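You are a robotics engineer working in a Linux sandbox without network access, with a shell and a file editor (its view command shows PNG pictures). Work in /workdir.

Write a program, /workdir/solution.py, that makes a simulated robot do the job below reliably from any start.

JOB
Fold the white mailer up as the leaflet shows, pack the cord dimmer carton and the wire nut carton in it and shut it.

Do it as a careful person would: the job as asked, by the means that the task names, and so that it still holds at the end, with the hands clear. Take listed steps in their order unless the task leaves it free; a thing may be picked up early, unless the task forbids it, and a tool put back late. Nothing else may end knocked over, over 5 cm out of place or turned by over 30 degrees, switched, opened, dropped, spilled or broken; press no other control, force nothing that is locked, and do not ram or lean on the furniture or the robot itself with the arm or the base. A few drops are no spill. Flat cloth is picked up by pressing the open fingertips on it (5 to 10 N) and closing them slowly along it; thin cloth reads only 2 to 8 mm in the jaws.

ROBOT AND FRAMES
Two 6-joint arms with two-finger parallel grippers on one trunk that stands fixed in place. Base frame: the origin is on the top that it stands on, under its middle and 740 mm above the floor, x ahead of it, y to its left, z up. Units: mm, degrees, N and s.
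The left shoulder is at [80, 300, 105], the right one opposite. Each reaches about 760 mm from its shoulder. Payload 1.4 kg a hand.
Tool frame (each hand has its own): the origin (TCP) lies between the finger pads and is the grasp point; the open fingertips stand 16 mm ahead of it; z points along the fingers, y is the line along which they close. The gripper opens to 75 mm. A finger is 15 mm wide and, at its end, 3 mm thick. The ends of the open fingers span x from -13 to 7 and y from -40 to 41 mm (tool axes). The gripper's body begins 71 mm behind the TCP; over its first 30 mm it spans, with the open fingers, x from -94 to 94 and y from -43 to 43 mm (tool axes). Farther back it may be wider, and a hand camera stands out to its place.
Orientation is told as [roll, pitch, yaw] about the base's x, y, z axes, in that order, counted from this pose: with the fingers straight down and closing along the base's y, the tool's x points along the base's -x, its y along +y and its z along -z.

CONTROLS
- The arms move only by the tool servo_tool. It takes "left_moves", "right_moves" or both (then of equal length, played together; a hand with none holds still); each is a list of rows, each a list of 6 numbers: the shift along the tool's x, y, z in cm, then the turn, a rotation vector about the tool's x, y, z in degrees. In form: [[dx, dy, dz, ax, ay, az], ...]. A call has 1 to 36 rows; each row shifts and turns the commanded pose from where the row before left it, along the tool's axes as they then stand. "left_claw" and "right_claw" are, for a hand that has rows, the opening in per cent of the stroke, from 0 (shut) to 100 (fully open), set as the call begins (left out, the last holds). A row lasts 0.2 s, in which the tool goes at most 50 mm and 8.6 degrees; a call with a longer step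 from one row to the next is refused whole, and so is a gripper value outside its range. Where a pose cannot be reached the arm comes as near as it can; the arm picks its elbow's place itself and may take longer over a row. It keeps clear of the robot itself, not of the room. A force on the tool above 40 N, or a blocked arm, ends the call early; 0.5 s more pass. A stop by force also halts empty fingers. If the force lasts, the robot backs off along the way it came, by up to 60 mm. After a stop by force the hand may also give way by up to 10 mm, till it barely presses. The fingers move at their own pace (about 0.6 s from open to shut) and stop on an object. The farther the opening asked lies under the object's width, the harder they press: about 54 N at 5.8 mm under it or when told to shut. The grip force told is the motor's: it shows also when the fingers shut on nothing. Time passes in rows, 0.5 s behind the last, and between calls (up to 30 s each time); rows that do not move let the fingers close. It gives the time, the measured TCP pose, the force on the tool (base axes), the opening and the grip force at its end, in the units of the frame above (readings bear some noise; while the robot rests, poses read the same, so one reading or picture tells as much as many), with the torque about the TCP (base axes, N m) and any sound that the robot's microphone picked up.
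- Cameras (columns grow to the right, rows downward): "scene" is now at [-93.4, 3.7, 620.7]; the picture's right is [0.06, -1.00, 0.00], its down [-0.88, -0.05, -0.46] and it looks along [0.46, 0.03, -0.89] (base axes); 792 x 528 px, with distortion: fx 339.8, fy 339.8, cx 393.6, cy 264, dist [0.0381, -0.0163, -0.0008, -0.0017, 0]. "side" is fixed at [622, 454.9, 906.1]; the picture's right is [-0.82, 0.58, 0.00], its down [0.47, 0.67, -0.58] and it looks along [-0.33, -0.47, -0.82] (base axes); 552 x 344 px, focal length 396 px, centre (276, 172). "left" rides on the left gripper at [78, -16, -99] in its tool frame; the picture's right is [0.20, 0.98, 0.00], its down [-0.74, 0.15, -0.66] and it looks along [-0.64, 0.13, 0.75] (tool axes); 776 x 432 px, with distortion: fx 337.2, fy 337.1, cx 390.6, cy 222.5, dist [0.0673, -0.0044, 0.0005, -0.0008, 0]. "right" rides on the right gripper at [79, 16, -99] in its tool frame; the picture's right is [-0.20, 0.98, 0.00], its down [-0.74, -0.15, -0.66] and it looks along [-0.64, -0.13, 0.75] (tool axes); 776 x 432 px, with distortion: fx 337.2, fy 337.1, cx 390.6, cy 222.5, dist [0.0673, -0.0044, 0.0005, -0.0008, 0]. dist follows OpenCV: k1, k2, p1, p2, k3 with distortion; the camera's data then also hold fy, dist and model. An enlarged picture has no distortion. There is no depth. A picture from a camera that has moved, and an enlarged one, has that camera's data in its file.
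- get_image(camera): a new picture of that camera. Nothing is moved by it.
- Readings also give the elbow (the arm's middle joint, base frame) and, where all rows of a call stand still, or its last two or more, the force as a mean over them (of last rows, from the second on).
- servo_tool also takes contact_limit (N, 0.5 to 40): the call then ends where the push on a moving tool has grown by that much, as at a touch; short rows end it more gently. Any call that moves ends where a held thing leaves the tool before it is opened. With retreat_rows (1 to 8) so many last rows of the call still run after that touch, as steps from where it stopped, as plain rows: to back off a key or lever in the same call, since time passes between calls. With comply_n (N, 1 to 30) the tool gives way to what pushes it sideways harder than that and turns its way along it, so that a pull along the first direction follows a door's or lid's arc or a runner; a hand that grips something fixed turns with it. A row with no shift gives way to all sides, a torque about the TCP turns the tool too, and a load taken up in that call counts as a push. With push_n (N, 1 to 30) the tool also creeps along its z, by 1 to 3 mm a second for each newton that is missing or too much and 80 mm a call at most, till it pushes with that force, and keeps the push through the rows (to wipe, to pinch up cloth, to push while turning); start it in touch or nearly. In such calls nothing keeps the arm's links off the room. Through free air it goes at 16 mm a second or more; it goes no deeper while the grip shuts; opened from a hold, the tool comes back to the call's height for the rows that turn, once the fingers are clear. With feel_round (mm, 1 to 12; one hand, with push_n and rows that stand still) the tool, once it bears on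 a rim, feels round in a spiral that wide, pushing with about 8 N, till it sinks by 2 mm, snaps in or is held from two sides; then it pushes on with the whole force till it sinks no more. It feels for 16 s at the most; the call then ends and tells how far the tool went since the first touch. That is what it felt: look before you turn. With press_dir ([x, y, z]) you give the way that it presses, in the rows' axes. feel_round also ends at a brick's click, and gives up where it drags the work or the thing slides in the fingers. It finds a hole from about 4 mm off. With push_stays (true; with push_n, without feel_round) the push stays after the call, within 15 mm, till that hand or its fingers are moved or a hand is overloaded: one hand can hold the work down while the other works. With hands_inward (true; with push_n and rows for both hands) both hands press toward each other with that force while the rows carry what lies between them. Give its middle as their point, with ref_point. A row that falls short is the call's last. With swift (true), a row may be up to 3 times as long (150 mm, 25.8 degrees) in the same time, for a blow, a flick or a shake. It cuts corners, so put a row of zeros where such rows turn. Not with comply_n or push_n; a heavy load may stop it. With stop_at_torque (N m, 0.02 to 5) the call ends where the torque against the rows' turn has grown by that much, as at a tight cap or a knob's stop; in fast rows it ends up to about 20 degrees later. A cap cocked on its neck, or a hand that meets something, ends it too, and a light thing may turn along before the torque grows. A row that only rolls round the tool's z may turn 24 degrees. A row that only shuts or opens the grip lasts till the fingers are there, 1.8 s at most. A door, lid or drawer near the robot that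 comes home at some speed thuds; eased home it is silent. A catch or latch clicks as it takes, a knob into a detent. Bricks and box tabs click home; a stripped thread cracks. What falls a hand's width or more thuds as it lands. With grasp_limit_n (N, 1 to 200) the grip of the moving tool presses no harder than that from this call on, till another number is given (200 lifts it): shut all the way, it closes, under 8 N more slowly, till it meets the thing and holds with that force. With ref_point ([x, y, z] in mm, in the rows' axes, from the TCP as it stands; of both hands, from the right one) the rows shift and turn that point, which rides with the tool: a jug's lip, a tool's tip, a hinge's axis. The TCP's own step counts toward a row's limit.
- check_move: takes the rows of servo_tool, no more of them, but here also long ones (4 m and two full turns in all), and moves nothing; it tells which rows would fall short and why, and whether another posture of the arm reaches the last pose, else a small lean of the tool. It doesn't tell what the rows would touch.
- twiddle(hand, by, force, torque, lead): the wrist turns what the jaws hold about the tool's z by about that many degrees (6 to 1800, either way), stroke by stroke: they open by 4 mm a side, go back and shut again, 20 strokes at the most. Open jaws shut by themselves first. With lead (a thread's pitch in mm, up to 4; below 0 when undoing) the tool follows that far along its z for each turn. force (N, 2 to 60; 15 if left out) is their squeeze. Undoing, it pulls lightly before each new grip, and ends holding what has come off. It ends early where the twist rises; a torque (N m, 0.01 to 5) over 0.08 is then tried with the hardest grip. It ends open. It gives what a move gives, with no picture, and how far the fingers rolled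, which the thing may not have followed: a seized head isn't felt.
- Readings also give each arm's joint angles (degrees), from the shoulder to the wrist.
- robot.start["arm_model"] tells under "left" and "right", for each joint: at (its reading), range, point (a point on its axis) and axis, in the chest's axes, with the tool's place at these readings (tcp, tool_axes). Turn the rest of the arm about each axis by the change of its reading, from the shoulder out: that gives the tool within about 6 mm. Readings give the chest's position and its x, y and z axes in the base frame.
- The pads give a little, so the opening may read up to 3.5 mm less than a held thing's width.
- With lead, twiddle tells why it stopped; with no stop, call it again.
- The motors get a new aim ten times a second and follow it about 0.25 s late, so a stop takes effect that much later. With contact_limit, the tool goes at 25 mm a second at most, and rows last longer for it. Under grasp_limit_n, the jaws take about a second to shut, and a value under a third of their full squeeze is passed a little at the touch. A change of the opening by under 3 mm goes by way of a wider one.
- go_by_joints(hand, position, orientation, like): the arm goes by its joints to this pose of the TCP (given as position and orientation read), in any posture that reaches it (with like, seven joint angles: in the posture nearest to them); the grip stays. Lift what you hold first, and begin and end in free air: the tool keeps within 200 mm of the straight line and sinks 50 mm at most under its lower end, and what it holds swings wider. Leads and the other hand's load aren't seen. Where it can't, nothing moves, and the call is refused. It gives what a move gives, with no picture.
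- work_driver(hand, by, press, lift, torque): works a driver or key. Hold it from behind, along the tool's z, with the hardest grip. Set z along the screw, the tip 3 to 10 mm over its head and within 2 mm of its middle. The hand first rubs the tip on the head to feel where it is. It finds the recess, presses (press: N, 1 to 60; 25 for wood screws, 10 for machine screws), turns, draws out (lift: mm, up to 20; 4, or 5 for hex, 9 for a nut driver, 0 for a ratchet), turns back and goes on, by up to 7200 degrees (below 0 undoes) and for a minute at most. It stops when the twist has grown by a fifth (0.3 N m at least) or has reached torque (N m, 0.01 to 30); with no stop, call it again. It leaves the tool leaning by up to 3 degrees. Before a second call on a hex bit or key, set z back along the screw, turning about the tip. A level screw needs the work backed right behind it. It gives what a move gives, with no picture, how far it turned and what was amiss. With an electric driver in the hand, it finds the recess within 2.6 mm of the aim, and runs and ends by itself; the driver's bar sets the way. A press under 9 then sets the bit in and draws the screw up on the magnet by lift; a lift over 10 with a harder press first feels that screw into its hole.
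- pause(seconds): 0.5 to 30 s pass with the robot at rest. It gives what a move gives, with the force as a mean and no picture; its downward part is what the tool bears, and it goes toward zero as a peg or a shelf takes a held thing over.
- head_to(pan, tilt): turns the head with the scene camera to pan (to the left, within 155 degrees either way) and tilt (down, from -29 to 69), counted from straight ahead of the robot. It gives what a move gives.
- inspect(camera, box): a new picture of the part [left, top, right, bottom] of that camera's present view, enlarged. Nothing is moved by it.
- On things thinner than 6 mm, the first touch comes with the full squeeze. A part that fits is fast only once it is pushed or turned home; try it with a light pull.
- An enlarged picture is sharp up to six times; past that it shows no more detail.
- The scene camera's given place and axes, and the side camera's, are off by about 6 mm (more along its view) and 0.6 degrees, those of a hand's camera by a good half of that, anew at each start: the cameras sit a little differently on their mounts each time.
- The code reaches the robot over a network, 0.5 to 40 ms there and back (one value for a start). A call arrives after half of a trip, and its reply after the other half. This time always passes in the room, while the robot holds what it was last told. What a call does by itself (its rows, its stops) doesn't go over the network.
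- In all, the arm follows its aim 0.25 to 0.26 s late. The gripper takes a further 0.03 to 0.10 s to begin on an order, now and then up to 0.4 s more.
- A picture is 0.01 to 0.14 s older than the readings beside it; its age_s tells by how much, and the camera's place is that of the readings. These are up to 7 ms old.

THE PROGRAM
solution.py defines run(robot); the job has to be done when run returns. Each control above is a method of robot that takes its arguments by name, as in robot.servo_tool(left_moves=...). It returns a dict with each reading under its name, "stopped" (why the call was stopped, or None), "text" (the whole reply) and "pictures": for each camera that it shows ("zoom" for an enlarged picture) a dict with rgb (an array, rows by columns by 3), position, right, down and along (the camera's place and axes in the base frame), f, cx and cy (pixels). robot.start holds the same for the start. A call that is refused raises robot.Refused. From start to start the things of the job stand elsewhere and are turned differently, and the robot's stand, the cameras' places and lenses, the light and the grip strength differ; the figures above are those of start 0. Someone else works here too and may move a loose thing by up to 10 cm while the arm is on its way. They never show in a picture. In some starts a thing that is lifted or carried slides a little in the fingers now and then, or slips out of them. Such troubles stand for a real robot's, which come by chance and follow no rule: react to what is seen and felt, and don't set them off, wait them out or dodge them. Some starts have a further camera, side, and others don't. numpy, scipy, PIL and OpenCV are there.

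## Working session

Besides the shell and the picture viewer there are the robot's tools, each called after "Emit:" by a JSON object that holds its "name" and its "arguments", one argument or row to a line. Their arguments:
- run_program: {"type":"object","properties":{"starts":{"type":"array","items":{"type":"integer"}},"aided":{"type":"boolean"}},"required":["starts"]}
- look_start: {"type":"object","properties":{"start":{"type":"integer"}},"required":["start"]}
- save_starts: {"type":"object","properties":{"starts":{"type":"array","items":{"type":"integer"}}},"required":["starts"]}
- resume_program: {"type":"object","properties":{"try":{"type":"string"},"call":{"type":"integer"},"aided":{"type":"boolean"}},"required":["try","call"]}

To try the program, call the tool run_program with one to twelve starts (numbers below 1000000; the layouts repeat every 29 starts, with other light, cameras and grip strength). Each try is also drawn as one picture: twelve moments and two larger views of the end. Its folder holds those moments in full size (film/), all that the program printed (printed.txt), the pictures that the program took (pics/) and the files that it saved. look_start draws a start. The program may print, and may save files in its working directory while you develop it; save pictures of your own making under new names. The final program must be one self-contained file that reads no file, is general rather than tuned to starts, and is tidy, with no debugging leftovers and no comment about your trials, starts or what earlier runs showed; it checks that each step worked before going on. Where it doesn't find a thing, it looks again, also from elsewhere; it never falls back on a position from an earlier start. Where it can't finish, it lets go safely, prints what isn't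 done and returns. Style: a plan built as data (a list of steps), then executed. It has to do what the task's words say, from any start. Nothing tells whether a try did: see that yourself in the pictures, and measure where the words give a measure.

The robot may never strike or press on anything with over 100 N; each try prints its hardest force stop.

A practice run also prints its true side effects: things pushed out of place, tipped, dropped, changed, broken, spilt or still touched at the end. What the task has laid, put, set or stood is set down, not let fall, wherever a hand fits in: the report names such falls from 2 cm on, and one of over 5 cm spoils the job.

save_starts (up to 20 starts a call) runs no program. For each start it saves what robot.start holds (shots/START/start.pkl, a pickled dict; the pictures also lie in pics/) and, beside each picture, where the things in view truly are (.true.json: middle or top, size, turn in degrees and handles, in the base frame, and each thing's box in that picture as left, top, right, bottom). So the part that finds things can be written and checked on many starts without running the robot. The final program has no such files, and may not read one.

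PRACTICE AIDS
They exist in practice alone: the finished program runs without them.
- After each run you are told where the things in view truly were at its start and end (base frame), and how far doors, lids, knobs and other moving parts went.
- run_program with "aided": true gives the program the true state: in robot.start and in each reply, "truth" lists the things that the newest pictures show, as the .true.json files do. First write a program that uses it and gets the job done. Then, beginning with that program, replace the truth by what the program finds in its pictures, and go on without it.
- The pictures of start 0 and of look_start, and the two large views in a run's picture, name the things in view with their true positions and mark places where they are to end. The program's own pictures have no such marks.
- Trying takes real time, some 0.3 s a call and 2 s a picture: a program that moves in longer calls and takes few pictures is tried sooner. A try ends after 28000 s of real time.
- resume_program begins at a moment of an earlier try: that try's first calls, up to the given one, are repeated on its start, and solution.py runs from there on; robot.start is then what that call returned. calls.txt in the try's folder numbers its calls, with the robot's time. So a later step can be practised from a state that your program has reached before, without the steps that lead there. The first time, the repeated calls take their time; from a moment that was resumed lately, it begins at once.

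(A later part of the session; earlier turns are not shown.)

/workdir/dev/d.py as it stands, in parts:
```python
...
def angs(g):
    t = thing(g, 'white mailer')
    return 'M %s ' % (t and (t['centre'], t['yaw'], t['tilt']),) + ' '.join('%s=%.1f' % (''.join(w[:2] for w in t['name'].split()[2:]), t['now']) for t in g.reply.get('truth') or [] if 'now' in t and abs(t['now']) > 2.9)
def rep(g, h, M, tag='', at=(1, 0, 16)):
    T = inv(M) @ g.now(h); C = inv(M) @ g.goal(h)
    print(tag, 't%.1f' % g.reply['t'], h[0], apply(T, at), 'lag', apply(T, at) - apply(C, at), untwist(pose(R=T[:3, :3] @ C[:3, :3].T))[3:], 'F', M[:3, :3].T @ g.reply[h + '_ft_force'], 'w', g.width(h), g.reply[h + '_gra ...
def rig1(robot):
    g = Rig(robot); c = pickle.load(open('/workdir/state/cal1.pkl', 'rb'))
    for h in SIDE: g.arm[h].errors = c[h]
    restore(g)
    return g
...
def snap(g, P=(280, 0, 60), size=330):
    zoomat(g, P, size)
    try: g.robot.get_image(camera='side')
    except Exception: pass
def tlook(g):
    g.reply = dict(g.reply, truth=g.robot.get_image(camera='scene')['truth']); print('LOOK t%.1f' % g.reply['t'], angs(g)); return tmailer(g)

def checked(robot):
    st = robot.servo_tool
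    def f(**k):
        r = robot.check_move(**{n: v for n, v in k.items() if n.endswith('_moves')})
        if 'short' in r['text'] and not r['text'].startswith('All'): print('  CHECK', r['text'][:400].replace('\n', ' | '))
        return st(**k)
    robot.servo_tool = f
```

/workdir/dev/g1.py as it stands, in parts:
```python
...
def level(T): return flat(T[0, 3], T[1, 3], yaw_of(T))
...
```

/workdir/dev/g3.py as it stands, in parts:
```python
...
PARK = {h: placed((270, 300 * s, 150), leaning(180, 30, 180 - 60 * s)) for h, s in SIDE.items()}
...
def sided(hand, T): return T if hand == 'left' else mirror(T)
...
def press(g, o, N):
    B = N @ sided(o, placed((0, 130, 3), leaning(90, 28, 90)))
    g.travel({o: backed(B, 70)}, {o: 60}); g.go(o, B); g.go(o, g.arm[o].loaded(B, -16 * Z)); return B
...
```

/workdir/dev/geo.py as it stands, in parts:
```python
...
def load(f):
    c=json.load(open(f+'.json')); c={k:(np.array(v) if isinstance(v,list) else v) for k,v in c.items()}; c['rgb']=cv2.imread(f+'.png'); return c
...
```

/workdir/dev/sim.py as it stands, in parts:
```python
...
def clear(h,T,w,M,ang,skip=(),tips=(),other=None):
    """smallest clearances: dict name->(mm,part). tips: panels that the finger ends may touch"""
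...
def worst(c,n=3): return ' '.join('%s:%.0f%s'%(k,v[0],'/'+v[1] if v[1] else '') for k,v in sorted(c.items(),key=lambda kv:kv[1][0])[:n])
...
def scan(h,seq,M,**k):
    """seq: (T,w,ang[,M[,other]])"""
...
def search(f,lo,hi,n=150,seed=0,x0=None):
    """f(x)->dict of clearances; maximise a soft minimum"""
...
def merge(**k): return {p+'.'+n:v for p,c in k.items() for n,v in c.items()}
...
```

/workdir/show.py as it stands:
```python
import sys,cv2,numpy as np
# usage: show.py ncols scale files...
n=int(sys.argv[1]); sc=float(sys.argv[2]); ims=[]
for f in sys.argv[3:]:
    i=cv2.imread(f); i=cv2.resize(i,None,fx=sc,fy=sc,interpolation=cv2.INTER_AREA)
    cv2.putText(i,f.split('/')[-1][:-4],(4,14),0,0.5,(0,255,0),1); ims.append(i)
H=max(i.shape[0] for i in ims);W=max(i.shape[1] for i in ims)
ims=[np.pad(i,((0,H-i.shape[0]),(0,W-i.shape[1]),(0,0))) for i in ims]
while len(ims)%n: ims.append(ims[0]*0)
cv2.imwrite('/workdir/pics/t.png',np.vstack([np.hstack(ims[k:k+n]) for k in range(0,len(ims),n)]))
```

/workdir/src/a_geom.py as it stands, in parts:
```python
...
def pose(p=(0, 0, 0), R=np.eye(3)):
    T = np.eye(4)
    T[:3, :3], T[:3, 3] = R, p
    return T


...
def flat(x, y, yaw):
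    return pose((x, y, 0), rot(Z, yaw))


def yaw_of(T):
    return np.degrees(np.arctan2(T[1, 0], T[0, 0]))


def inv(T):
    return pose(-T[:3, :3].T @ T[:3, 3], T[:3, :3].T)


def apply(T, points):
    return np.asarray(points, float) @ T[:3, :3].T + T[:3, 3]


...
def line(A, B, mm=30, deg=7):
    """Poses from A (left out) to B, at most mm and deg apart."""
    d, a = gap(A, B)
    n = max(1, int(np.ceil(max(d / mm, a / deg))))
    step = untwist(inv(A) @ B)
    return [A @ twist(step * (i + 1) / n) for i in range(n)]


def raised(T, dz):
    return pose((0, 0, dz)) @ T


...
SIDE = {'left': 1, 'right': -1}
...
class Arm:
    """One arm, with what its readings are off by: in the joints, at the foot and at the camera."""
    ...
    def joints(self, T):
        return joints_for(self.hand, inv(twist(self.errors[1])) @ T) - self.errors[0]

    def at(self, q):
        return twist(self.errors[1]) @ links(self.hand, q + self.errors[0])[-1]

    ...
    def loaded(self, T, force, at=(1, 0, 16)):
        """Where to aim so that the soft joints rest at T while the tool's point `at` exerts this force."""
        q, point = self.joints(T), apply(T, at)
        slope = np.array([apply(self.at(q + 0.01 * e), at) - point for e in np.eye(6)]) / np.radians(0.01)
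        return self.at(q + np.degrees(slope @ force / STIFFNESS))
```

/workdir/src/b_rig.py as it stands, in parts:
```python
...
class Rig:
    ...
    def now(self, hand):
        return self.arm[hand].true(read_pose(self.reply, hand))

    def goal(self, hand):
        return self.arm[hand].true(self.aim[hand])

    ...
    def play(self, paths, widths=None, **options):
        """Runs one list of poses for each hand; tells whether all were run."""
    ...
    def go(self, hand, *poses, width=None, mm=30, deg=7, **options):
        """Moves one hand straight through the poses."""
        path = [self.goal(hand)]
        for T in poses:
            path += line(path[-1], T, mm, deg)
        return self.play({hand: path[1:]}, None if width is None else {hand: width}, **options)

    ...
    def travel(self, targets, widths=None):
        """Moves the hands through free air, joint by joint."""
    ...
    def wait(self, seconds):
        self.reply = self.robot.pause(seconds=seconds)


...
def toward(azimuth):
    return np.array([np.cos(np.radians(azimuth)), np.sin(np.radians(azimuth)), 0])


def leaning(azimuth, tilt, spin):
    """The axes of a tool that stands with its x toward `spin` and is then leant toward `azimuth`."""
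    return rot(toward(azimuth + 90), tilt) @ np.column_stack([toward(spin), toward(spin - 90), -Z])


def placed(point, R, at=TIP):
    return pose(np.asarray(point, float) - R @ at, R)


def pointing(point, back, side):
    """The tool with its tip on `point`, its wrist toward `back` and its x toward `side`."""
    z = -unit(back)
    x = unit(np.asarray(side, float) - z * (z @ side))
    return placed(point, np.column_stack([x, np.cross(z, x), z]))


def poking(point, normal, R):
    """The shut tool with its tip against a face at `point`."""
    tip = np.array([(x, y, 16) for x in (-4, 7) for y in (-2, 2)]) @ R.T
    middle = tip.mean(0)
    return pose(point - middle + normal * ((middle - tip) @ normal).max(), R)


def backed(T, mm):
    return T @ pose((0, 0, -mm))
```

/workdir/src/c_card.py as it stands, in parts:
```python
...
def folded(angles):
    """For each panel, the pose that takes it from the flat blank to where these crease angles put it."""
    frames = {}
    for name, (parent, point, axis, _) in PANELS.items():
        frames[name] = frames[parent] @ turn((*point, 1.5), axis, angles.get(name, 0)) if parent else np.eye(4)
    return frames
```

```bash
cd /workdir; ls runs/042_start1 runs/042_start1/film runs/042_start1/pics; cat runs/042_start1/printed.txt | cut -c1-330; cat runs/042_start1/calls.txt | cut -c1-120 | tail -60; cat dev/sim.py
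```

```text
runs/042_start1:
aims.pkl
calls.txt
film
film.png
log.pkl
pics
printed.txt
solution.py

runs/042_start1/film:
00_40s.png
01_52s.png
02_66s.png
03_95s.png
04_104s.png
05_118s.png
06_132s.png
07_137s.png
08_149s.png
09_167s.png
10_179s.png
11_182s.png

runs/042_start1/pics:
093_scene.json
093_scene.png
138_scene.json
138_scene.png
139_zoom.json
139_zoom.png
140_side.json
140_side.png
145_scene.json
145_scene.png
156_zoom.json
156_zoom.png
157_side.json
157_side.png
162_scene.json
162_scene.png
183_zoom.json
183_zoom.png
184_side.json
184_side.png
190_scene.json
190_scene.png
201_zoom.json
201_zoom.png
202_side.json
202_side.png
207_scene.json
207_scene.png
212_zoom.json
212_zoom.png
213_side.json
213_side.png
214_scene.json
214_scene.png
restored /workdir/runs/041_start1/aims.pkl 98.0
est [300.2  -2.5] 115.92823085832147 M ([299.0, -2.0, 2.0], -154.0, 0) frwa=71.4 bawa=69.0
est [286.1  -2.4] 179.94144295035136 M ([287.0, -3.0, 2.0], -90.0, 0) frwa=71.6 bawa=69.1
back t130.5 l [-27.3 -90.3  38.9] lag [-0.5 -9.6 -0.4] [-2.8  0.4  1. ] F [-0.3 -0.5  0. ] w 0.0 40.9  M ([296.0, -6.0, 2.0], -94.0, 0) lebaea=87.6 bawa=80.9
back t132.3 l [-53.2 -49.1  28. ] lag [ 0.7  0.1 -1.5] [-0.2 -0.2 -0.2] F [ 1.7 -2.   0.1] w 0.0 40.5  M ([296.0, -6.0, 2.0], -94.0, 0) lebaea=151.8 bawa=66.8 frwa=69.8
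LOOK t137.3 M ([296.0, -6.0, 2.0], -94.0, 0) lebaea=84.6 bawa=66.6
front t142.3 l [ 36.6 -96.4  37.5] lag [  9.8 -15.7  -1.8] [-4.  -2.1  1.1] F [ 1.3 -6.8  4.7] w 0.0 40.5  M ([296.0, -6.0, 2.0], -94.0, 0) rifrea=-8.3 lebaea=84.6 frwa=101.2
front t144.0 l [ 56.6 -51.5  30.3] lag [ 2.4 -2.3  0.9] [-0.6 -0.8  0.5] F [ 0.5 -0.2  0.9] w 0.0 40.5  M ([296.0, -6.0, 2.0], -94.0, 0) frwa=88.8 lebaea=84.6 bawa=66.6
LOOK t149.0 M ([297.0, -6.0, 2.0], -94.0, 0) frwa=69.9 lebaea=84.5 bawa=66.6
back t160.3 r [-26.7  80.2  38.5] lag [ 0.1 -0.4 -0.9] [ 0.  -0.1  0.2] F [0.5 2.2 0.4] w 0.0 38.3  M ([297.0, -6.0, 2.0], -93.0, 0) lebaea=84.5 bawa=59.4 frwa=69.1
back t162.1 r [-53.2  49.3  28.5] lag [ 0.7  0.1 -1. ] [ 0.2 -0.1  0.4] F [0.5 1.4 0.1] w 0.0 38.1  M ([297.0, -6.0, 2.0], -93.0, 0) bawa=59.4 lebaea=84.5 frwa=69.1
LOOK t167.1 M ([297.0, -6.0, 2.0], -93.0, 0) lebaea=84.5 bawa=59.4 frwa=69.1
front t172.1 r [29.3 90.5 37. ] lag [ 2.5  9.8 -2.3] [ 2.3 -0.5 -0.6] F [ 1.   2.6 -0.4] w 0.0 38.8  M ([300.0, -5.0, 2.0], -92.0, 0) rifrea=114.9 lefrea=-4.5 lebaea=84.5 frwa=78.7 bawa=59.6
front t173.9 r [50.5 48.4 29.3] lag [-3.7 -0.8 -0.1] [ 0.3  0.8 -0.4] F [-2.2 -1.1  1.2] w 0.0 38.3  M ([300.0, -5.0, 2.0], -92.0, 0) rifrea=171.3 frwa=55.1 lebaea=84.5 bawa=59.6
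LOOK t178.9 M ([300.0, -5.0, 2.0], -92.0, 0) lebaea=84.5 rifrea=96.3 frwa=55.9
LOOK t182.2 M ([300.0, -5.0, 2.0], -92.0, 0) rifrea=96.1 lebaea=84.5
128 142.3 s servo_tool
129 142.3 s check_move
130 144.0 s servo_tool
131 146.5 s pause
132 146.5 s inspect
133 146.5 s get_image
134 146.6 s check_move
135 147.9 s servo_tool
136 147.9 s check_move
137 149.0 s servo_tool
138 149.0 s get_image
139 149.0 s check_move
140 150.3 s servo_tool
141 150.3 s check_move
142 152.3 s servo_tool
143 152.3 s check_move
144 153.4 s servo_tool
145 153.4 s check_move
146 154.5 s servo_tool
147 154.5 s check_move
148 155.2 s servo_tool
149 155.3 s check_move
150 157.1 s servo_tool
151 157.1 s check_move
152 158.4 s servo_tool
153 158.4 s check_move
154 160.3 s servo_tool
155 160.4 s check_move
156 162.1 s servo_tool
157 164.6 s pause
158 164.6 s inspect
159 164.6 s get_image
160 164.7 s check_move
161 166.0 s servo_tool
162 166.0 s check_move
163 167.1 s servo_tool
164 167.1 s get_image
165 167.2 s check_move
166 168.9 s servo_tool
167 168.9 s check_move
168 170.2 s servo_tool
169 170.2 s check_move
170 172.1 s servo_tool
171 172.2 s check_move
172 173.9 s servo_tool
173 176.4 s pause
174 176.4 s inspect
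175 176.4 s get_image
176 176.4 s check_move
177 177.7 s servo_tool
178 177.8 s check_move
179 178.9 s servo_tool
180 178.9 s get_image
181 178.9 s check_move
182 180.2 s servo_tool
183 180.2 s check_move
184 182.2 s servo_tool
185 182.2 s inspect
186 182.2 s get_image
187 182.2 s get_image
for f in ('a_geom','b_rig','c_card'): exec(open('/workdir/src/%s.py'%f).read())
from scipy.spatial import ConvexHull, cKDTree
import itertools
np.set_printoptions(precision=1,suppress=True,linewidth=170)
def box(x0,x1,y0,y1,z0,z1): return np.array(list(itertools.product((x0,x1),(y0,y1),(z0,z1))),float)
def cyl(a,b,r,n=10):
    a,b=np.array(a,float),np.array(b,float); t=unit(b-a); u=unit(np.cross(t,[.3,.5,.81])); v=np.cross(t,u)
    return np.array([p+r*(np.cos(k)*u+np.sin(k)*v) for p in (a,b) for k in np.arange(n)*2*np.pi/n])
FING=[[(7,16,2),(-4,16,2),(7,-12,7),(-29,-12,7)],[(7,-12,7),(-29,-12,7),(7,-42,17),(-56,-42,17)],[(7,-42,17),(-56,-42,17),(7,-60,26),(-96,-58,26)]]
def parts(h,w):
    P={}
    for s,n in ((1,'f+'),(-1,'f-')):
        for k,F in enumerate(FING): P[n+str(k)]=np.array([(x,s*(w/2+y),z) for x,z,t in F for y in (0,t)],float)
    P['body']=box(-96,7,-43,43,-90,-62); P['wrist']=cyl((-44,0,-90),(-44,0,-195),31)
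    cy=-16*SIDE[h]; P['stalk']=cyl((0,0,-105),(80,cy,-108),7,6); P['cam']=cyl((74,cy+1,-95),(94,cy-3,-118),17,8)
    return P
def sample(V,d):
    H=ConvexHull(V); out=[]
    for s in H.simplices:
        a,b,c=V[s]; n=int(max(np.linalg.norm(b-a),np.linalg.norm(c-a),np.linalg.norm(c-b))/d)+1
        out+=[a+(b-a)*i/n+(c-a)*j/n for i in range(n+1) for j in range(n+1-i)]
    out=np.array(out); _,i=np.unique(np.round(out/(d*.8)),axis=0,return_index=True)
    return np.vstack([V,out[i]])
_c={}
def cloud(h,w):
    k=(h,round(w))
    if k not in _c:
        P=parts(h,w); S={n:sample(V,3.5 if n[-1]=='0' else 7) for n,V in P.items()}
        _c[k]=(np.vstack(list(S.values())),np.array([n for n,v in S.items() for _ in v]))
    return _c[k]
def armpts(h,T):
    F=links(h,joints_for(h,T)); o=[f[:3,3] for f in F]
    return np.vstack([np.linspace(o[1],o[2],10),np.linspace(o[2],o[3],10),np.linspace(o[3],o[4],4),apply(F[3],np.linspace((0,0,74),(-75,0,80),5)),apply(F[3],np.linspace((-40,0,20),(-60,0,-20),2))])
PL={}
for n,(_,_,_,o) in PANELS.items():
    o=np.array(o,float); E=ConvexHull(o).equations; PL[n]=E
def pdist(n,F,P):
    q=apply(inv(F),P); d=(q[:,:2]@PL[n][:,:2].T+PL[n][:,2]).max(1); z=abs(q[:,2]-1.5)-1.5
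    return np.where((d>0)&(z>0),np.hypot(d,z),np.maximum(d,z))
def clear(h,T,w,M,ang,skip=(),tips=(),other=None):
    """smallest clearances: dict name->(mm,part). tips: panels that the finger ends may touch"""
    P,N=cloud(h,w); tipm=(P[:,2]>-13); P=apply(T,P); out={}; A=armpts(h,T)
    for n,F in folded(ang).items():
        if n in skip: continue
        d=pdist(n,M@F,P)
        if n in tips: d=d+tipm*50
        i=d.argmin(); out[n]=(d[i],N[i]); da=pdist(n,M@F,A).min()-36
        if da<d[i]: out[n]=(da,'arm')
    z=P[:,2]+tipm*50; i=z.argmin(); out['table']=(z[i],N[i])
    Q=np.vstack([P,A]); r=np.r_[np.zeros(len(P)),np.full(len(A),36)]
    out['mast']=((np.hypot(Q[:,0]+np.maximum(Q[:,2]-60,0)*.15,Q[:,1])-np.where(Q[:,2]<90,50,22)-r).min()-15,'')
    out['joints']=(Arm(h).margin(T),'')
    if other is not None:
        oh='left' if h=='right' else 'right'; P2=apply(other[0],cloud(oh,other[1])[0][::2]); A2=armpts(oh,other[0])
        t=cKDTree(P2); out['hand']=(min(t.query(P[::3])[0].min(),t.query(A)[0].min()-36,cKDTree(P).query(A2)[0].min()-36,cKDTree(A).query(A2)[0].min()-80)-10,'')
    return out
def worst(c,n=3): return ' '.join('%s:%.0f%s'%(k,v[0],'/'+v[1] if v[1] else '') for k,v in sorted(c.items(),key=lambda kv:kv[1][0])[:n])
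def shapes(M,ang,hands):
    S=[]
    for n,F in folded(ang).items():
        o=np.array(PANELS[n][3],float); S.append((apply(M@F,np.vstack([np.c_[o,np.full(len(o),z)] for z in (0,3)])),(235,235,235)))
    for h,(T,w) in hands.items():
        col=(220,130,90) if h=='left' else (90,120,230)
        S+=[(apply(T,V),col) for V in parts(h,w).values()]
        o=[f[:3,3] for f in links(h,joints_for(h,T))]; S+=[(cyl(o[k],o[k+1],28),col) for k in (1,2,3)]; S.append((cyl(*apply(links(h,joints_for(h,T))[3],[(0,0,74),(-95,0,74)]),30),col))
    S.append((cyl((0,0,0),(0,0,60),50),(90,90,90))); S.append((cyl((0,0,60),(-40,0,330),18),(90,90,90)))
    return S
def render(S,az,el,c,sc=1.0,size=(420,340)):
    W,H=size; d=-np.array([np.cos(np.radians(el))*np.cos(np.radians(az)),np.cos(np.radians(el))*np.sin(np.radians(az)),np.sin(np.radians(el))]); r=unit(np.cross(d,Z)); u=np.cross(d,r); R=np.array([r,u,d])
    img=np.full((H,W,3),(120,160,190),'u1'); zb=np.full((H,W),1e9); yy,xx=np.mgrid[:H,:W]
    for V,col in S:
        q=(V-c)@R.T*sc+[W/2,H/2,0]; Hh=ConvexHull(q)
        for s,e in zip(Hh.simplices,Hh.equations):
            if e[2]>-1e-3: continue
            m=np.zeros((H,W),'u1'); cv2.fillConvexPoly(m,(q[s,:2]*16).astype('i4'),1,shift=4); m=m>0
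            z=np.clip(-(e[0]*xx[m]+e[1]*yy[m]+e[3])/e[2],q[s,2].min(),q[s,2].max()); ok=z<zb[m]; i=(yy[m][ok],xx[m][ok]); zb[i]=z[ok]; img[i]=np.array(col)*(0.45+0.55*abs(e[:3]@unit([.4,.6,.7])))
    g=cv2.morphologyEx(np.minimum(zb,2000).astype('f4'),cv2.MORPH_GRADIENT,np.ones((2,2))); img[g>8]=0
    return img
def sheet(scenes,views=((0,5),(90,5),(180,89)),c=(290,0,80),sc=0.8,size=(420,340)):
    cv2.imwrite('/workdir/pics/t.png',np.vstack([np.hstack([render(shapes(*s),a,e,np.array(c),sc,size) for a,e in views]) for s in scenes]))
def frame(point, back, side, at=(1,0,16)):
    z=-unit(back); x=unit(np.asarray(side,float)-z*(z@side)); R=np.column_stack([x,np.cross(z,x),z]); return pose(np.asarray(point,float)-R@at,R)
def scan(h,seq,M,**k):
    """seq: (T,w,ang[,M[,other]])"""
    out={}
    for i,s in enumerate(seq):
        kk=dict(k)
        if len(s)>4: kk['other']=s[4]
        c=clear(h,s[0],s[1],s[3] if len(s)>3 and s[3] is not None else M,s[2],**kk)
        for n,v in c.items():
            if n not in out or v[0]<out[n][0]: out[n]=(v[0],v[1]+'@%d'%i)
    return out
def marg(h,Ts): return min(Arm(h).margin(T) for T in Ts)
def S(a): return np.sin(np.radians(a))
def C(a): return np.cos(np.radians(a))
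def search(f,lo,hi,n=150,seed=0,x0=None):
    """f(x)->dict of clearances; maximise a soft minimum"""
    rng=np.random.default_rng(seed); lo,hi=np.array(lo,float),np.array(hi,float)
    def sc(x):
        c=f(x); v=np.array([a[0] for a in c.values()]); return -4*np.log(np.exp(-np.clip(v,-100,40)/4).sum()),c
    best=(-1e9,None,None)
    for k in range(n):
        if k==0 and x0 is not None: x=np.array(x0,float)
        elif k<n/3 and (x0 is None or k%2): x=rng.uniform(lo,hi)
        else: x=np.clip(best[1]+rng.normal(size=len(lo))*(hi-lo)*rng.choice([.04,.1,.2])*(rng.random(len(lo))<.6),lo,hi)
        s,c=sc(x)
        if s>best[0]: best=(s,x,c)
    print(best[1],worst(best[2],5)); return best[1]
def D(a): return np.array([C(a),S(a),0])
def merge(**k): return {p+'.'+n:v for p,c in k.items() for n,v in c.items()}
TIP=np.array([(x,y,16) for x in (-4,7) for y in (-2,2)],float)
def axes(az,tilt,spin):
    """tool leaning `tilt` toward azimuth az; x would point to azimuth spin if it stood upright"""
    return rot(D(az+90),tilt)@np.column_stack([D(spin),D(spin-90),-Z])
def poke(point,normal,R):
    P=TIP@R.T; mid=P.mean(0); return pose(np.asarray(point,float)-mid+normal*((mid-P)@normal).max(),R)
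```

```bash
cd /workdir; R=runs/042_start1; python show.py 3 0.75 $R/film/05*.png $R/film/06*.png $R/film/08*.png $R/pics/139_zoom.png $R/pics/156_zoom.png $R/pics/183_zoom.png  $R/pics/201_zoom.png $R/pics/212_zoom.png $R/pics/213_side.png; head -60 $R/calls.txt | cut -c1-80 | tr '\n' ';'
```

```text
1 2.6 s servo_tool;2 3.7 s servo_tool;3 5.1 s servo_tool;4 6.4 s servo_tool;5 7.1 s servo_tool;6 7.8 s servo_tool;7 8.6 s servo_tool;8 9.4 s servo_tool;9 10.1 s servo_tool;10 11.2 s servo_tool;11 11.2 s get_image;12 12.0 s servo_tool;13 13.1 s servo_tool;14 14.2 s servo_tool;15 14.9 s servo_tool;16 15.6 s servo_tool;17 16.3 s servo_tool;18 17.5 s servo_tool;19 17.5 s get_image;20 19.4 s servo_tool;21 22.3 s servo_tool;22 23.7 s servo_tool;23 29.2 s servo_tool;24 31.0 s servo_tool;25 36.5 s pause;26 37.4 s servo_tool;27 38.6 s servo_tool;28 39.8 s servo_tool;29 39.8 s get_image;30 39.8 s check_move;31 42.1 s servo_tool;32 42.2 s check_move;33 43.3 s servo_tool;34 43.3 s check_move;35 44.6 s servo_tool;36 44.6 s check_move;37 45.9 s servo_tool;38 45.9 s check_move;39 47.2 s servo_tool;40 47.3 s check_move;41 49.2 s servo_tool;42 49.2 s check_move;43 50.3 s servo_tool;44 50.3 s check_move;45 52.4 s servo_tool;46 52.5 s check_move;47 56.2 s servo_tool;48 56.2 s check_move;49 57.2 s servo_tool;50 57.2 s check_move;51 58.1 s servo_tool;52 58.2 s check_move;53 62.5 s servo_tool;54 62.5 s check_move;55 66.2 s servo_tool;56 66.3 s check_move;57 67.6 s servo_tool;58 77.1 s pause;59 77.1 s check_move;60 78.8 s servo_tool;
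```

View /workdir/pics/t.png

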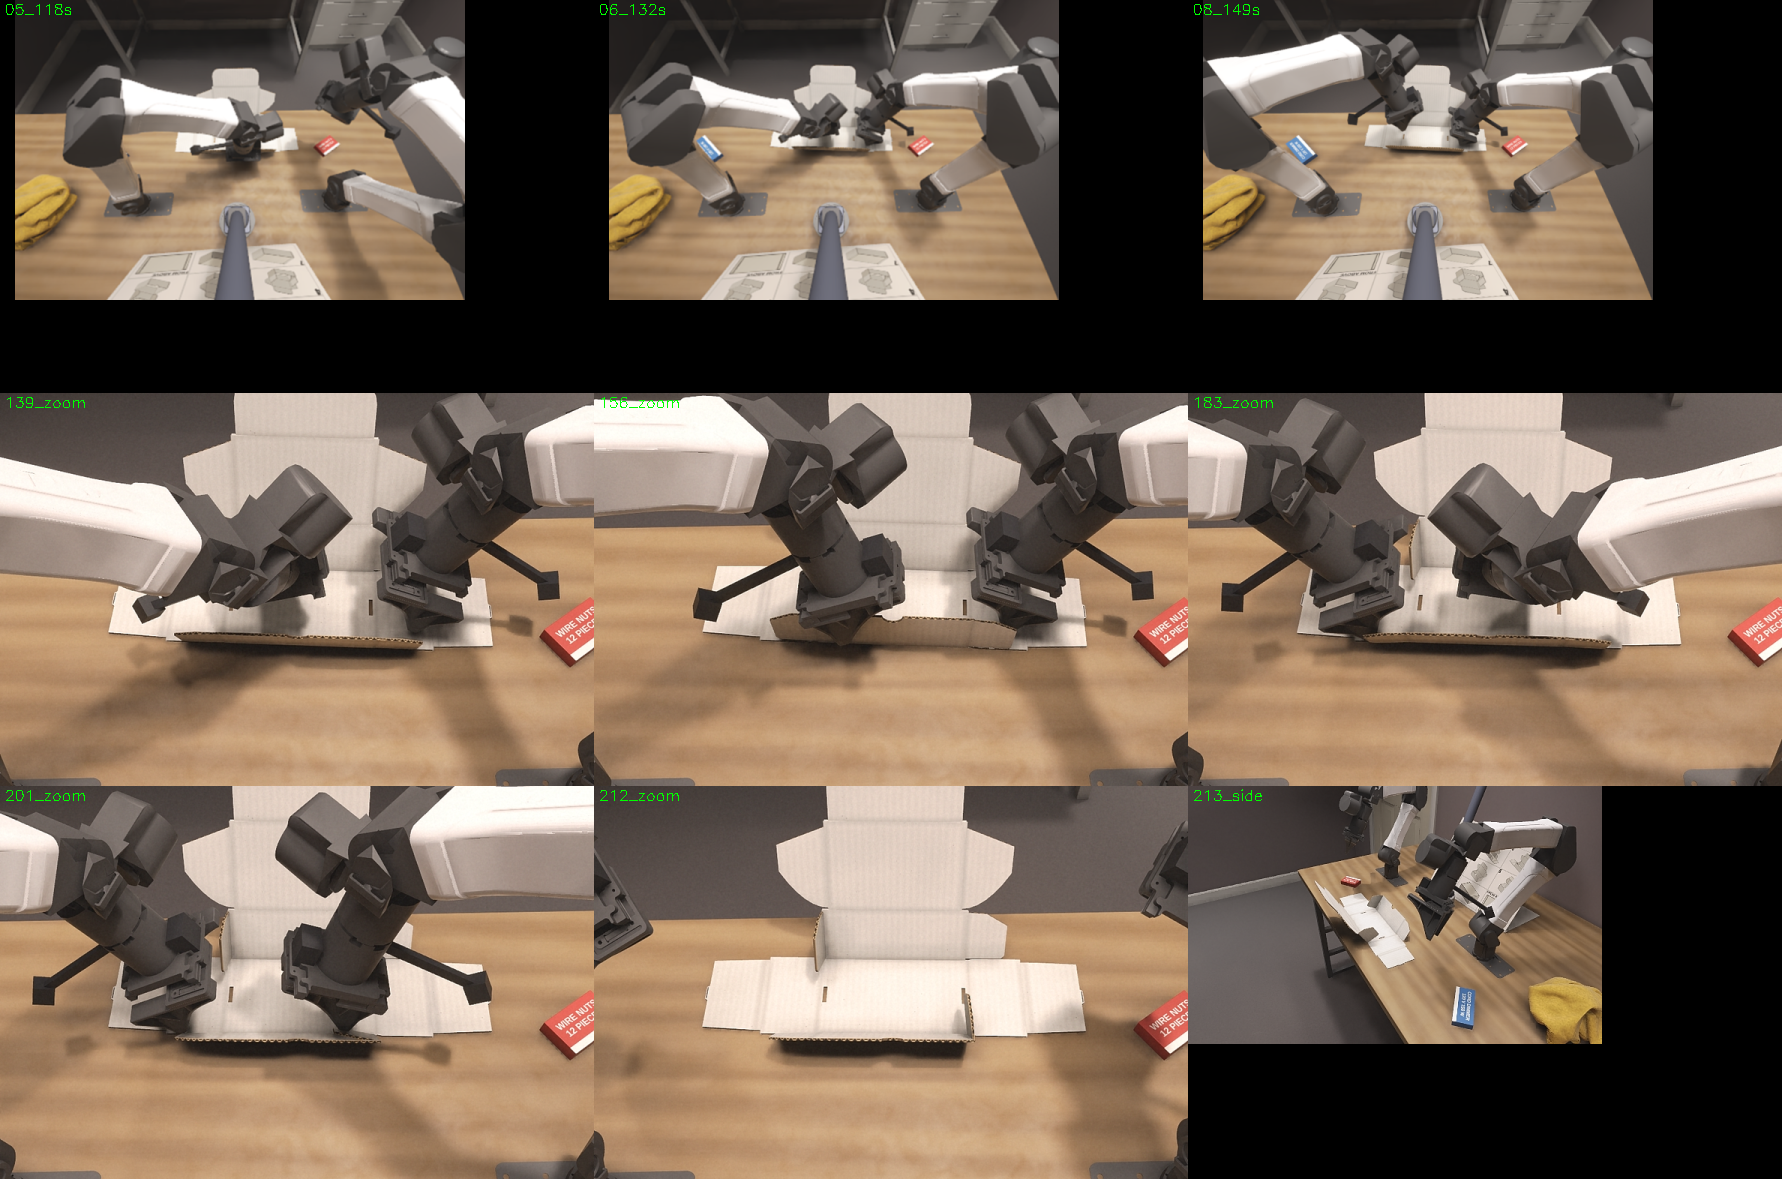

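```bash
cd /workdir; R=runs/042_start1; sed -n 74,118p $R/calls.txt | cut -c1-60 | grep -v check | tr '\n' ';'; python - <<'E'
import pickle,numpy as np
L=pickle.load(open('/workdir/runs/042_start1/log.pkl','rb'))
for a,r in L[:20]: print(r['t'],r['left_position'],r['left_ft_force'],r['left_width'],r['right_position'],r['right_ft_force'])
E
```

```text
74 98.0 s servo_tool;75 98.0 s get_image;77 98.8 s servo_tool;79 100.5 s servo_tool;81 104.2 s servo_tool;83 105.4 s servo_tool;85 106.5 s servo_tool;87 111.9 s servo_tool;89 113.0 s servo_tool;91 114.4 s servo_tool;93 117.2 s servo_tool;95 118.3 s servo_tool;97 119.4 s servo_tool;99 121.8 s servo_tool;101 123.7 s servo_tool;103 124.8 s servo_tool;105 125.5 s servo_tool;107 127.3 s servo_tool;109 128.6 s servo_tool;111 130.5 s servo_tool;113 132.3 s servo_tool;114 134.8 s pause;115 134.8 s get_image;116 134.8 s inspect;117 134.8 s get_image;98.8 [375.9, 55.7, 50.8] [-1.0, -0.4, -0.3] 60.2 [264.4, -298.4, 170.2] [0.2, -0.5, -0.2]
100.5 [376.2, 55.7, 50.6] [-1.9, -0.7, 0.3] 2.4 [264.4, -298.4, 170.2] [-0.4, 0.0, -0.1]
104.2 [201.4, 22.5, 51.7] [0.2, 0.1, -0.3] 2.4 [264.4, -298.4, 170.2] [0.6, -0.8, 0.3]
105.4 [201.5, 22.4, 50.9] [0.7, 0.9, -0.1] 40.3 [264.4, -298.4, 170.2] [-0.1, -0.7, 0.8]
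106.5 [161.6, 25.9, 108.7] [0.2, 0.5, -0.5] 40.3 [264.5, -298.4, 170.2] [0.4, 1.0, -0.4]
111.9 [281.7, 84.1, 119.8] [-0.2, 0.4, -0.1] 40.3 [264.5, -298.4, 170.2] [0.0, 0.3, 0.6]
113.0 [289.8, 63.4, 53.1] [0.0, 0.8, 2.4] 40.3 [264.5, -298.4, 170.2] [0.2, -0.2, 0.0]
114.4 [290.0, 63.2, 52.8] [0.0, 0.8, 0.8] 2.4 [264.5, -298.4, 170.2] [-0.1, -0.6, 0.6]
117.2 [215.9, 17.3, 51.5] [-0.6, -1.3, -0.4] 2.4 [264.5, -298.4, 170.2] [-0.6, -0.1, -1.3]
118.3 [215.3, 18.1, 51.2] [-0.2, 0.1, -0.2] 40.3 [264.5, -298.4, 170.2] [0.4, -0.6, 0.3]
119.4 [191.9, 20.4, 118.1] [-0.6, 0.9, -1.1] 40.3 [264.5, -298.4, 170.2] [-0.5, 0.1, 0.7]
121.8 [263.7, 297.7, 165.3] [0.1, 1.3, 0.3] 40.3 [264.5, -298.4, 170.2] [0.6, -0.3, -0.3]
123.7 [263.4, 298.0, 165.4] [0.1, 0.7, 0.0] 40.3 [285.6, -166.7, 83.5] [-0.6, -0.2, 0.3]
124.8 [263.4, 297.9, 165.4] [0.6, -0.3, 0.8] 40.3 [285.6, -131.2, 24.7] [-0.4, -0.5, 2.6]
125.5 [263.4, 297.9, 165.4] [0.1, -0.2, -0.3] 40.3 [284.3, -133.1, 22.9] [0.7, 0.5, 16.9]
127.3 [334.6, 170.1, 87.6] [-0.3, -0.9, 1.1] 0.0 [284.3, -133.0, 22.8] [0.9, -0.6, 17.5]
128.6 [357.8, 133.4, 48.6] [3.2, 6.1, 4.7] 0.0 [284.2, -133.0, 22.8] [1.4, -0.9, 16.4]
130.5 [302.3, 86.5, 54.1] [0.3, 0.5, 0.0] 0.0 [284.7, -134.3, 22.7] [0.8, 0.2, 15.6]
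132.3 [327.1, 44.9, 42.0] [-1.7, 2.0, 0.1] 0.0 [284.7, -134.3, 22.7] [0.8, -1.6, 16.5]
136.2 [307.7, 60.3, 53.0] [-0.5, -1.0, -0.3] 0.0 [284.7, -134.3, 22.7] [0.3, -2.3, 17.8]
```

```bash
cd /workdir; cat > dev/x.py <<'E'
def run(robot):
    g = rig1(robot); M = tlook(g); N = M @ flat(0, 0, 180)
    g.travel({'left': PARK['left']}); tlook(g)
    B = press(g, 'right', N); tlook(g)
    h='left'; wall='back'; lean=70
    s = -SIDE[h]; name = ('left ' if s > 0 else 'right ') + wall + ' ear'; sg = 1 if wall == 'front' else -1
    x = np.array({'front': [104, 22, 113, 70, 22, 90], 'back': [140, 32, 74, 165, 42, 98]}[wall], float)
    def P(a, off=0):
        F = M @ folded({wall: lean, name: a})[name]; u = np.clip(a / 170, 0, 1)
        R = (N @ sided(h, pose(R=leaning(*(x[:3] * (1 - u) + x[3:] * u)))))[:3, :3]
        return poking(apply(F, (sg * (51.5 + 27), s * (85 + 36), -off)), F[:3, 2], R)
    g.travel({h: pose(N[:3, 1] * 30 * SIDE[h]) @ backed(P(0, 22), 60)}, {h: 0}); tlook(g); snap(g)
    g.go(h, P(0, 22)); tlook(g); snap(g); rep(g, h, M)
E
./mk.sh src/a_geom.py src/b_rig.py src/c_card.py dev/d.py dev/g1.py dev/g3.py dev/x.py
```

```text
(no output)
```

Emit:
{"name": "resume_program", "arguments": {
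  "try": "042_start1",
  "call": 97,
  "aided": true
}}

```text
start 1: the program ran to its end; ended at 129 s after 16 calls; force stops 0; side effects: pm box right side is still touched; pm box left back ear is still touched; picture: runs/043_start1/film.png
truly, at the start (base frame, mm): white mailer middle [296.0, 7.0, 2.0], turned 95.0 degrees; cord dimmer carton middle [250.0, 429.0, 9.0], turned 46.0 degrees; white mailer inside top [292.0, 7.0, 3.0], turned 95.0 degrees; wire nut carton middle [250.0, -322.0, 9.0], turned -56.0 degrees; white mailer left inner wall middle [314.0, -181.0, 2.0], turned to -0.0 degrees (shut 90.0, open 0.0); white mailer left wall top middle [311.0, -147.0, 2.0], turned to -0.0 degrees (shut 90.0, open 0.0); yellow t-shirt middle [50.0, 578.0, 35.0], its own corners (two of the hem, then the upper outer ends) [[77.0, 536.0, 1.0], [40.0, 576.0, 1.0], [77.0, 691.0, 1.0], [86.0, 608.0, 1.0]], the middle of its top edge [71.0, 610.0, 58.0], 16% lying open; white mailer left front ear middle [388.0, -92.0, 2.0], turned to -0.0 degrees (shut 90.0, open 0.0); white mailer left outer wall middle [308.0, -112.0, 2.0], turned to -0.0 degrees (shut 90.0, open 0.0); white mailer left back ear middle [225.0, -108.0, 2.0], turned to 0.0 degrees (shut 90.0, open 0.0); white mailer right inner wall middle [278.0, 195.0, 2.0], turned to -0.0 degrees (shut 90.0, open 0.0); white mailer front wall middle [378.0, 15.0, 2.0], turned to 0.0 degrees (shut 90.0, open 0.0); white mailer left lid wing middle [142.0, -108.0, 2.0], turned to 0.0 degrees (shut 90.0, open 0.0); white mailer right wall top middle [281.0, 161.0, 2.0], turned to -0.0 degrees (shut 90.0, open 0.0); white mailer back wall middle [213.0, -1.0, 2.0], turned to -0.0 degrees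 (shut 90.0, open 0.0); white mailer right outer wall middle [285.0, 127.0, 2.0], turned to -0.0 degrees (shut 90.0, open 0.0)
truly, at the end (base frame, mm): white mailer middle [287.0, -3.0, 3.0], turned -90.0 degrees; cord dimmer carton middle [250.0, 429.0, 9.0], turned 46.0 degrees; white mailer inside top [291.0, -3.0, 4.0], turned -90.0 degrees; wire nut carton middle [250.0, -322.0, 9.0], turned -56.0 degrees; white mailer right outer wall middle [287.0, -123.0, 1.0], turned to 0.6 degrees (shut 90.0, open 0.0); white mailer right wall top middle [287.0, -158.0, 1.0], turned to 0.7 degrees (shut 90.0, open 0.0); white mailer left back ear middle [361.0, 104.0, 24.0], turned to -12.5 degrees (shut 90.0, open 0.0); white mailer right inner wall middle [287.0, -192.0, 2.0], turned to -0.0 degrees (shut 90.0, open 0.0); white mailer right front ear middle [225.0, -111.0, 29.0], turned to 0.0 degrees (shut 90.0, open 0.0); white mailer right back ear middle [357.0, -111.0, 25.0], turned to 0.2 degrees (shut 90.0, open 0.0); white mailer left lid wing middle [410.0, 96.0, 91.0], turned to 1.3 degrees (shut 90.0, open 0.0); white mailer left wall top middle [287.0, 152.0, 5.0], turned to 0.3 degrees (shut 90.0, open 0.0); white mailer left outer wall middle [287.0, 117.0, 4.0], turned to 0.2 degrees (shut 90.0, open 0.0); white mailer left inner wall middle [287.0, 186.0, 5.0], turned to -0.0 degrees (shut 90.0, open 0.0); white mailer right lid wing middle [410.0, -104.0, 89.0], turned to 0.2 degrees (shut 90.0, open 0.0); white mailer back wall middle [359.0, -3.0, 27.0], turned to 50.6 degrees (shut 90.0, open 0.0)
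truly, parts that move: white mailer left inner wall turns from 90 (shut) to 0 (open) degrees: -0 at the start, -0 to -0 on the way, -0 at the end; white mailer left wall top turns from 90 (shut) to 0 (open) degrees: -0 at the start, -0 to 0.3 on the way, 0.3 at the end; white mailer left front ear turns from 90 (shut) to 0 (open) degrees: -0 at the start, -0 to -0 on the way, 0 at the end; white mailer left outer wall turns from 90 (shut) to 0 (open) degrees: -0 at the start, -0 to 0.2 on the way, 0.2 at the end; white mailer left back ear turns from 90 (shut) to 0 (open) degrees: 0 at the start, -12.5 to 0 on the way, -12.5 at the end; white mailer right inner wall turns from 90 (shut) to 0 (open) degrees: -0 at the start, -0 to -0 on the way, -0 at the end; white mailer front wall turns from 90 (shut) to 0 (open) degrees: 0 at the start, 0 to 71.6 on the way, 69.9 at the end; white mailer left lid wing turns from 90 (shut) to 0 (open) degrees: 0 at the start, 0 to 1.3 on the way, 1.3 at the end
restored /workdir/runs/042_start1/aims.pkl 119.4
LOOK t119.4 M ([287.0, -3.0, 2.0], -90.0, 0) frwa=69.9 bawa=69.2
LOOK t121.8 M ([287.0, -3.0, 2.0], -90.0, 0) 
LOOK t125.6 M ([287.0, -3.0, 2.0], -90.0, 0) bawa=69.2 frwa=69.9
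LOOK t127.3 M ([287.0, -3.0, 2.0], -90.0, 0) 
LOOK t128.6 M ([287.0, -3.0, 3.0], -90.0, 1) lebaea=-12.5 bawa=50.6
 t128.6 l [ -90.7 -135.8   27. ] lag [-11.2 -15.3   6.9] [-3.3  3.4  2.9] F [-1.3 -7.3  4.9] w 0.0 40.3  M ([287.0, -3.0, 3.0], -90.0, 1) lebaea=-12.5 bawa=50.6
```

```bash
cd /workdir; cat dev/s12.py; cat > dev/s13.py <<'E'
exec(open('/workdir/dev/sim.py').read())
def mirror(T):
    F=np.diag([1.,-1,1,1]); return F@T@F
M=flat(285,0,180); N=M@flat(0,0,180)
B=N@mirror(placed((0,130,3),leaning(90,28,90)))
import sys
wall=sys.argv[1]; h='left'; s=-1; name='right '+wall+' ear'; sg=1 if wall=='front' else -1
def P(x,a,off=0,lean=70):
    F=M@folded({wall:lean,name:a})[name]; u=np.clip(a/145,0,1)
    R=leaning(*(x[:3]*(1-u)+x[3:6]*u))
    return poking(apply(F,(sg*(51.5+24),s*(85+37),-off)),F[:3,2],R)
def f(x):
    base={'front':70,'back':70,'right back ear':75 if wall=='front' else 0}
    out={}
    app=[(pose((0,y,z))@P(x,0,14),0,base,None,(B,60)) for y,z in ((70,50),(50,0),(30,0),(15,0),(0,0))]
    c1=scan(h,app,M)
    seq=[(P(x,a),0,{**base,name:a},None,(B,60)) for a in (0,30,60,90,120,148)]
    c2=scan(h,seq,M,tips=(name,))
    c2[name]=(c2[name][0]+6,c2[name][1]); c1[name]=(c1[name][0]+2,c1[name][1])
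    ret=[(raised(P(x,110),z),0,{**base,name:80},None,(B,60)) for z in (0,40,75)]
    return merge(a=c1,f=c2,r=scan(h,ret,M))
lo=[30,5,20,30,5,20]; hi=[190,55,200,200,55,200]
search(f,lo,hi,n=260,seed=1,x0={'front':[104,22,113,70,22,90],'back':[110,40,74,165,42,98]}[wall])
E
(time python dev/s13.py back) 2>&1 | grep -v '^$' | head -3 & python dev/s13.py front; wait
```

```text
exec(open('/workdir/dev/sim.py').read())
M=flat(285,0,180); s=-1; h='left'; o='right'; side='right'   # box -Y is the robot's left
def earpath(wall,x,base,angs=(0,45,90,130,165)):
    sg=1 if wall=='front' else -1; name=side+' '+wall+' ear'; out=[]
    for a in angs:
        ang=dict(base,front=70,back=70); ang[name]=a; F=M@folded(ang)[name]
        u=a/170; R=leaning(*(np.array(x[:3])*(1-u)+np.array(x[3:6])*u))
        out.append((poking(apply(F,(sg*(51.5+x[6]),s*(85+36),0)),F[:3,2],R),0,ang))
    return out,name
for B,w in ((placed((285,-122,3),leaning(260,12,270)),60),(placed((280,-55,3),leaning(250,8,230)),0)):
  for wall,x,base in (('front',[104,22,113,70,22,90,30],{'right back ear':92}),('back',[140,32,74,165,42,98,30],{}),('back',[140,32,74,165,42,98,30],{'right front ear':92})):
    seq,name=earpath(wall,x,base); c=scan(h,seq,M,tips=(name,),other=(B,w)); print(wall,worst(c,6))
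  for base in ({},{'left back ear':92,'left front ear':92}): print('B',worst(clear(o,B,w,M,dict(base,front=70,back=70),tips=('floor','left outer','left top')),4))
# turn
G = pointing([51.5 + 37, 63, 1.5], toward(30), toward(120)); ang={'front':75,'back':70}
for psi in (0,30,60,90,110,125,140):
    K=flat(305-psi*.25,0,psi); T=K@folded(ang)['front']@G
    T2=K@folded(ang)['front']@pointing([51.5 + 35, -25, 1.5], toward(0), toward(-90))
    print(psi,worst(clear(h,T,3,K,ang,skip=('front','left front ear'))),'|',worst(clear(h,T2,3,K,ang,skip=('front',))))
K=flat(285,0,180); T2=K@folded(ang)['front']@pointing([51.5 + 35, -25, 1.5], toward(0), toward(-90));print(worst(clear(h,T2,3,K,ang,skip=('front',))))
[132.9  37.2  84.9  51.3   5.  106.9] a.right front ear:10/f+0@4 r.right front ear:11/f+0@0 f.right front ear:11/f+1@0 f.front:13/f-0@5 a.joints:14/@1
[128.4  45.9  75.2 170.1  20.9  79. ] a.right back ear:1/f+0@4 f.back:14/f+0@5 r.right back ear:14/f-0@0 f.right back ear:15/f+1@3 f.right outer:19/f-0@0
real	0m41.605s
user	0m41.141s
```

```bash
cd /workdir; cat > dev/g3.py <<'E'
OTHER = {'left': 'right', 'right': 'left'}
PARK = {h: placed((270, 300 * s, 150), leaning(180, 30, 180 - 60 * s)) for h, s in SIDE.items()}
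def mirror(T):
    F = np.diag([1., -1, 1, 1]); return F @ T @ F
def sided(hand, T): return T if hand == 'left' else mirror(T)
def spin(g, M):
    h = 'left'; F = folded({'front': 72})['front']
    g.go(h, M @ F @ G); g.grip(h, 0)
    grip = inv(M) @ g.now(h)
    g.play({h: [flat(300, 0, a) @ grip for a in np.linspace(7, 116, 16)]})
    M = level(g.now(h) @ inv(grip)); print('est', M[:2, 3], yaw_of(M), angs(g))
    G2 = pointing([51.5 + 35, -25, 1.5], toward(0), toward(-90))
    g.grip(h, 40, rows=2); g.go(h, backed(g.goal(h), 70))
    g.travel({h: backed(M @ F @ G2, 70)}); g.go(h, M @ F @ G2); g.grip(h, 0)
    grip = inv(M) @ g.now(h)
    g.play({h: [K @ grip for K in line(M, flat(285, 0, 180), 12, 6)]})
    M = level(g.now(h) @ inv(grip)); print('est', M[:2, 3], yaw_of(M), angs(g))
    g.grip(h, 40, rows=2); g.go(h, backed(g.goal(h), 70))
    return M
def press(g, o, N):
    B = N @ sided(o, placed((0, 130, 3), leaning(90, 28, 90)))
    g.travel({o: backed(B, 70)}, {o: 60}); g.go(o, B); g.go(o, g.arm[o].loaded(B, -16 * Z)); return B
def earpose(h, wall, M, lean):
    s = -SIDE[h]; name = ('left ' if s > 0 else 'right ') + wall + ' ear'; sg = 1 if wall == 'front' else -1
    x = np.array({'front': [125, 35, 90, 55, 10, 105], 'back': [122, 45, 78, 168, 23, 80]}[wall], float)
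    N = M @ flat(0, 0, 180)
    def P(a, off=0):
        F = M @ folded({wall: lean, name: a})[name]; u = np.clip(a / 145, 0, 1)
        R = (N @ sided(h, pose(R=leaning(*(x[:3] * (1 - u) + x[3:] * u)))))[:3, :3]
        return pose(M[:3, 0] * sg * off) @ poking(apply(F, (sg * (51.5 + 24), s * (85 + 37), 0)), F[:3, 2], R)
    off = {'front': 16, 'back': 26}[wall]
    out = lambda y, z: pose(N[:3, 1] * y * SIDE[h] + z * Z) @ P(0, off)
    return P, [out(60, 70), out(50, 0), out(0, 0)], name
def ear(g, h, wall, M, lean=70, top=142):
    P, way, name = earpose(h, wall, M, lean)
    g.travel({h: way[0]}, {h: 0}); g.go(h, *way[1:]); rep(g, h, M, 'behind')
    g.play({h: [P(0, 12), P(0, 4)] + [P(a) for a in np.linspace(10, top, 11)]}); rep(g, h, M, wall)
    g.wait(2)
    g.play({h: [P(a) for a in np.linspace(top - 15, 110, 3)]}); g.go(h, raised(P(110), 75))
def run(robot):
    g = rig1(robot); checked(robot); M = tlook(g); N = M @ flat(0, 0, 180)
    for h in SIDE:
        o = OTHER[h]; g.travel({h: PARK[h]}); B = press(g, o, N)
        ear(g, h, 'back', M); ear(g, h, 'front', M)
        g.go(o, B, backed(B, 70))
    g.travel(PARK); snap(g); tlook(g)
E
cat > dev/s13.py <<'E'
exec(open('/workdir/dev/sim.py').read()); exec(open('/workdir/dev/g3.py').read())
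M=flat(285,0,180); N=M@flat(0,0,180); B=N@mirror(placed((0,130,3),leaning(90,28,90))); h='left'
def tr(A,Bb):
    a=Arm(h); p,q=a.joints(A),a.joints(Bb); return [a.at(p+(q-p)*u) for u in np.linspace(0,1,8)]
last=PARK[h]
for wall in ('back','front'):
    P,way,name=earpose(h,wall,M,70); base={'front':70,'back':70,'right back ear':75 if wall=='front' else 0}
    print(wall,'travel',worst(scan(h,[(T,0,base,None,(B,60)) for T in tr(last,way[0])],M)))
    print(wall,'app',worst(scan(h,[(T,0,base,None,(B,60)) for T in line(way[0],way[1],15)+line(way[1],way[2],10)],M)))
    print(wall,'fold',worst(scan(h,[(P(a),0,{**base,name:a},None,(B,60)) for a in (0,30,60,90,120,148)],M,tips=(name,)),5))
    print([round(clear(h,P(a),0,M,{**base,name:a})[name][0],1) for a in (0,30,60,90,120,148)])
    last=raised(P(110),75)
E
python dev/s13.py; ./mk.sh src/a_geom.py src/b_rig.py src/c_card.py dev/d.py dev/g1.py dev/g3.py
```

```text
back travel joints:26/@0 right wing:46/f+0@7 right back ear:69/f-0@7
back app right back ear:-1/f-0@9 right wing:13/f+1@9 back:28/f+0@9
back fold right back ear:9/f+1@3 back:14/f+0@5 right outer:19/f-0@0 hand:26/@5 floor:26/f-0@5
[np.float64(-1.5), np.float64(-1.5), np.float64(-1.4), np.float64(-1.3), np.float64(-1.5), np.float64(-1.4)]
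front travel joints:33/@7 right back ear:50/f-0@0 lid:55/f+0@0
front app right front ear:6/f+0@10 joints:18/@4 front:20/f+1@10
front fold right front ear:6/f+1@0 front:13/f-0@5 right outer:19/f-0@0 joints:23/@0 floor:26/f+0@5
[np.float64(-1.5), np.float64(-1.5), np.float64(-1.5), np.float64(-1.5), np.float64(-1.5), np.float64(-1.4)]
```

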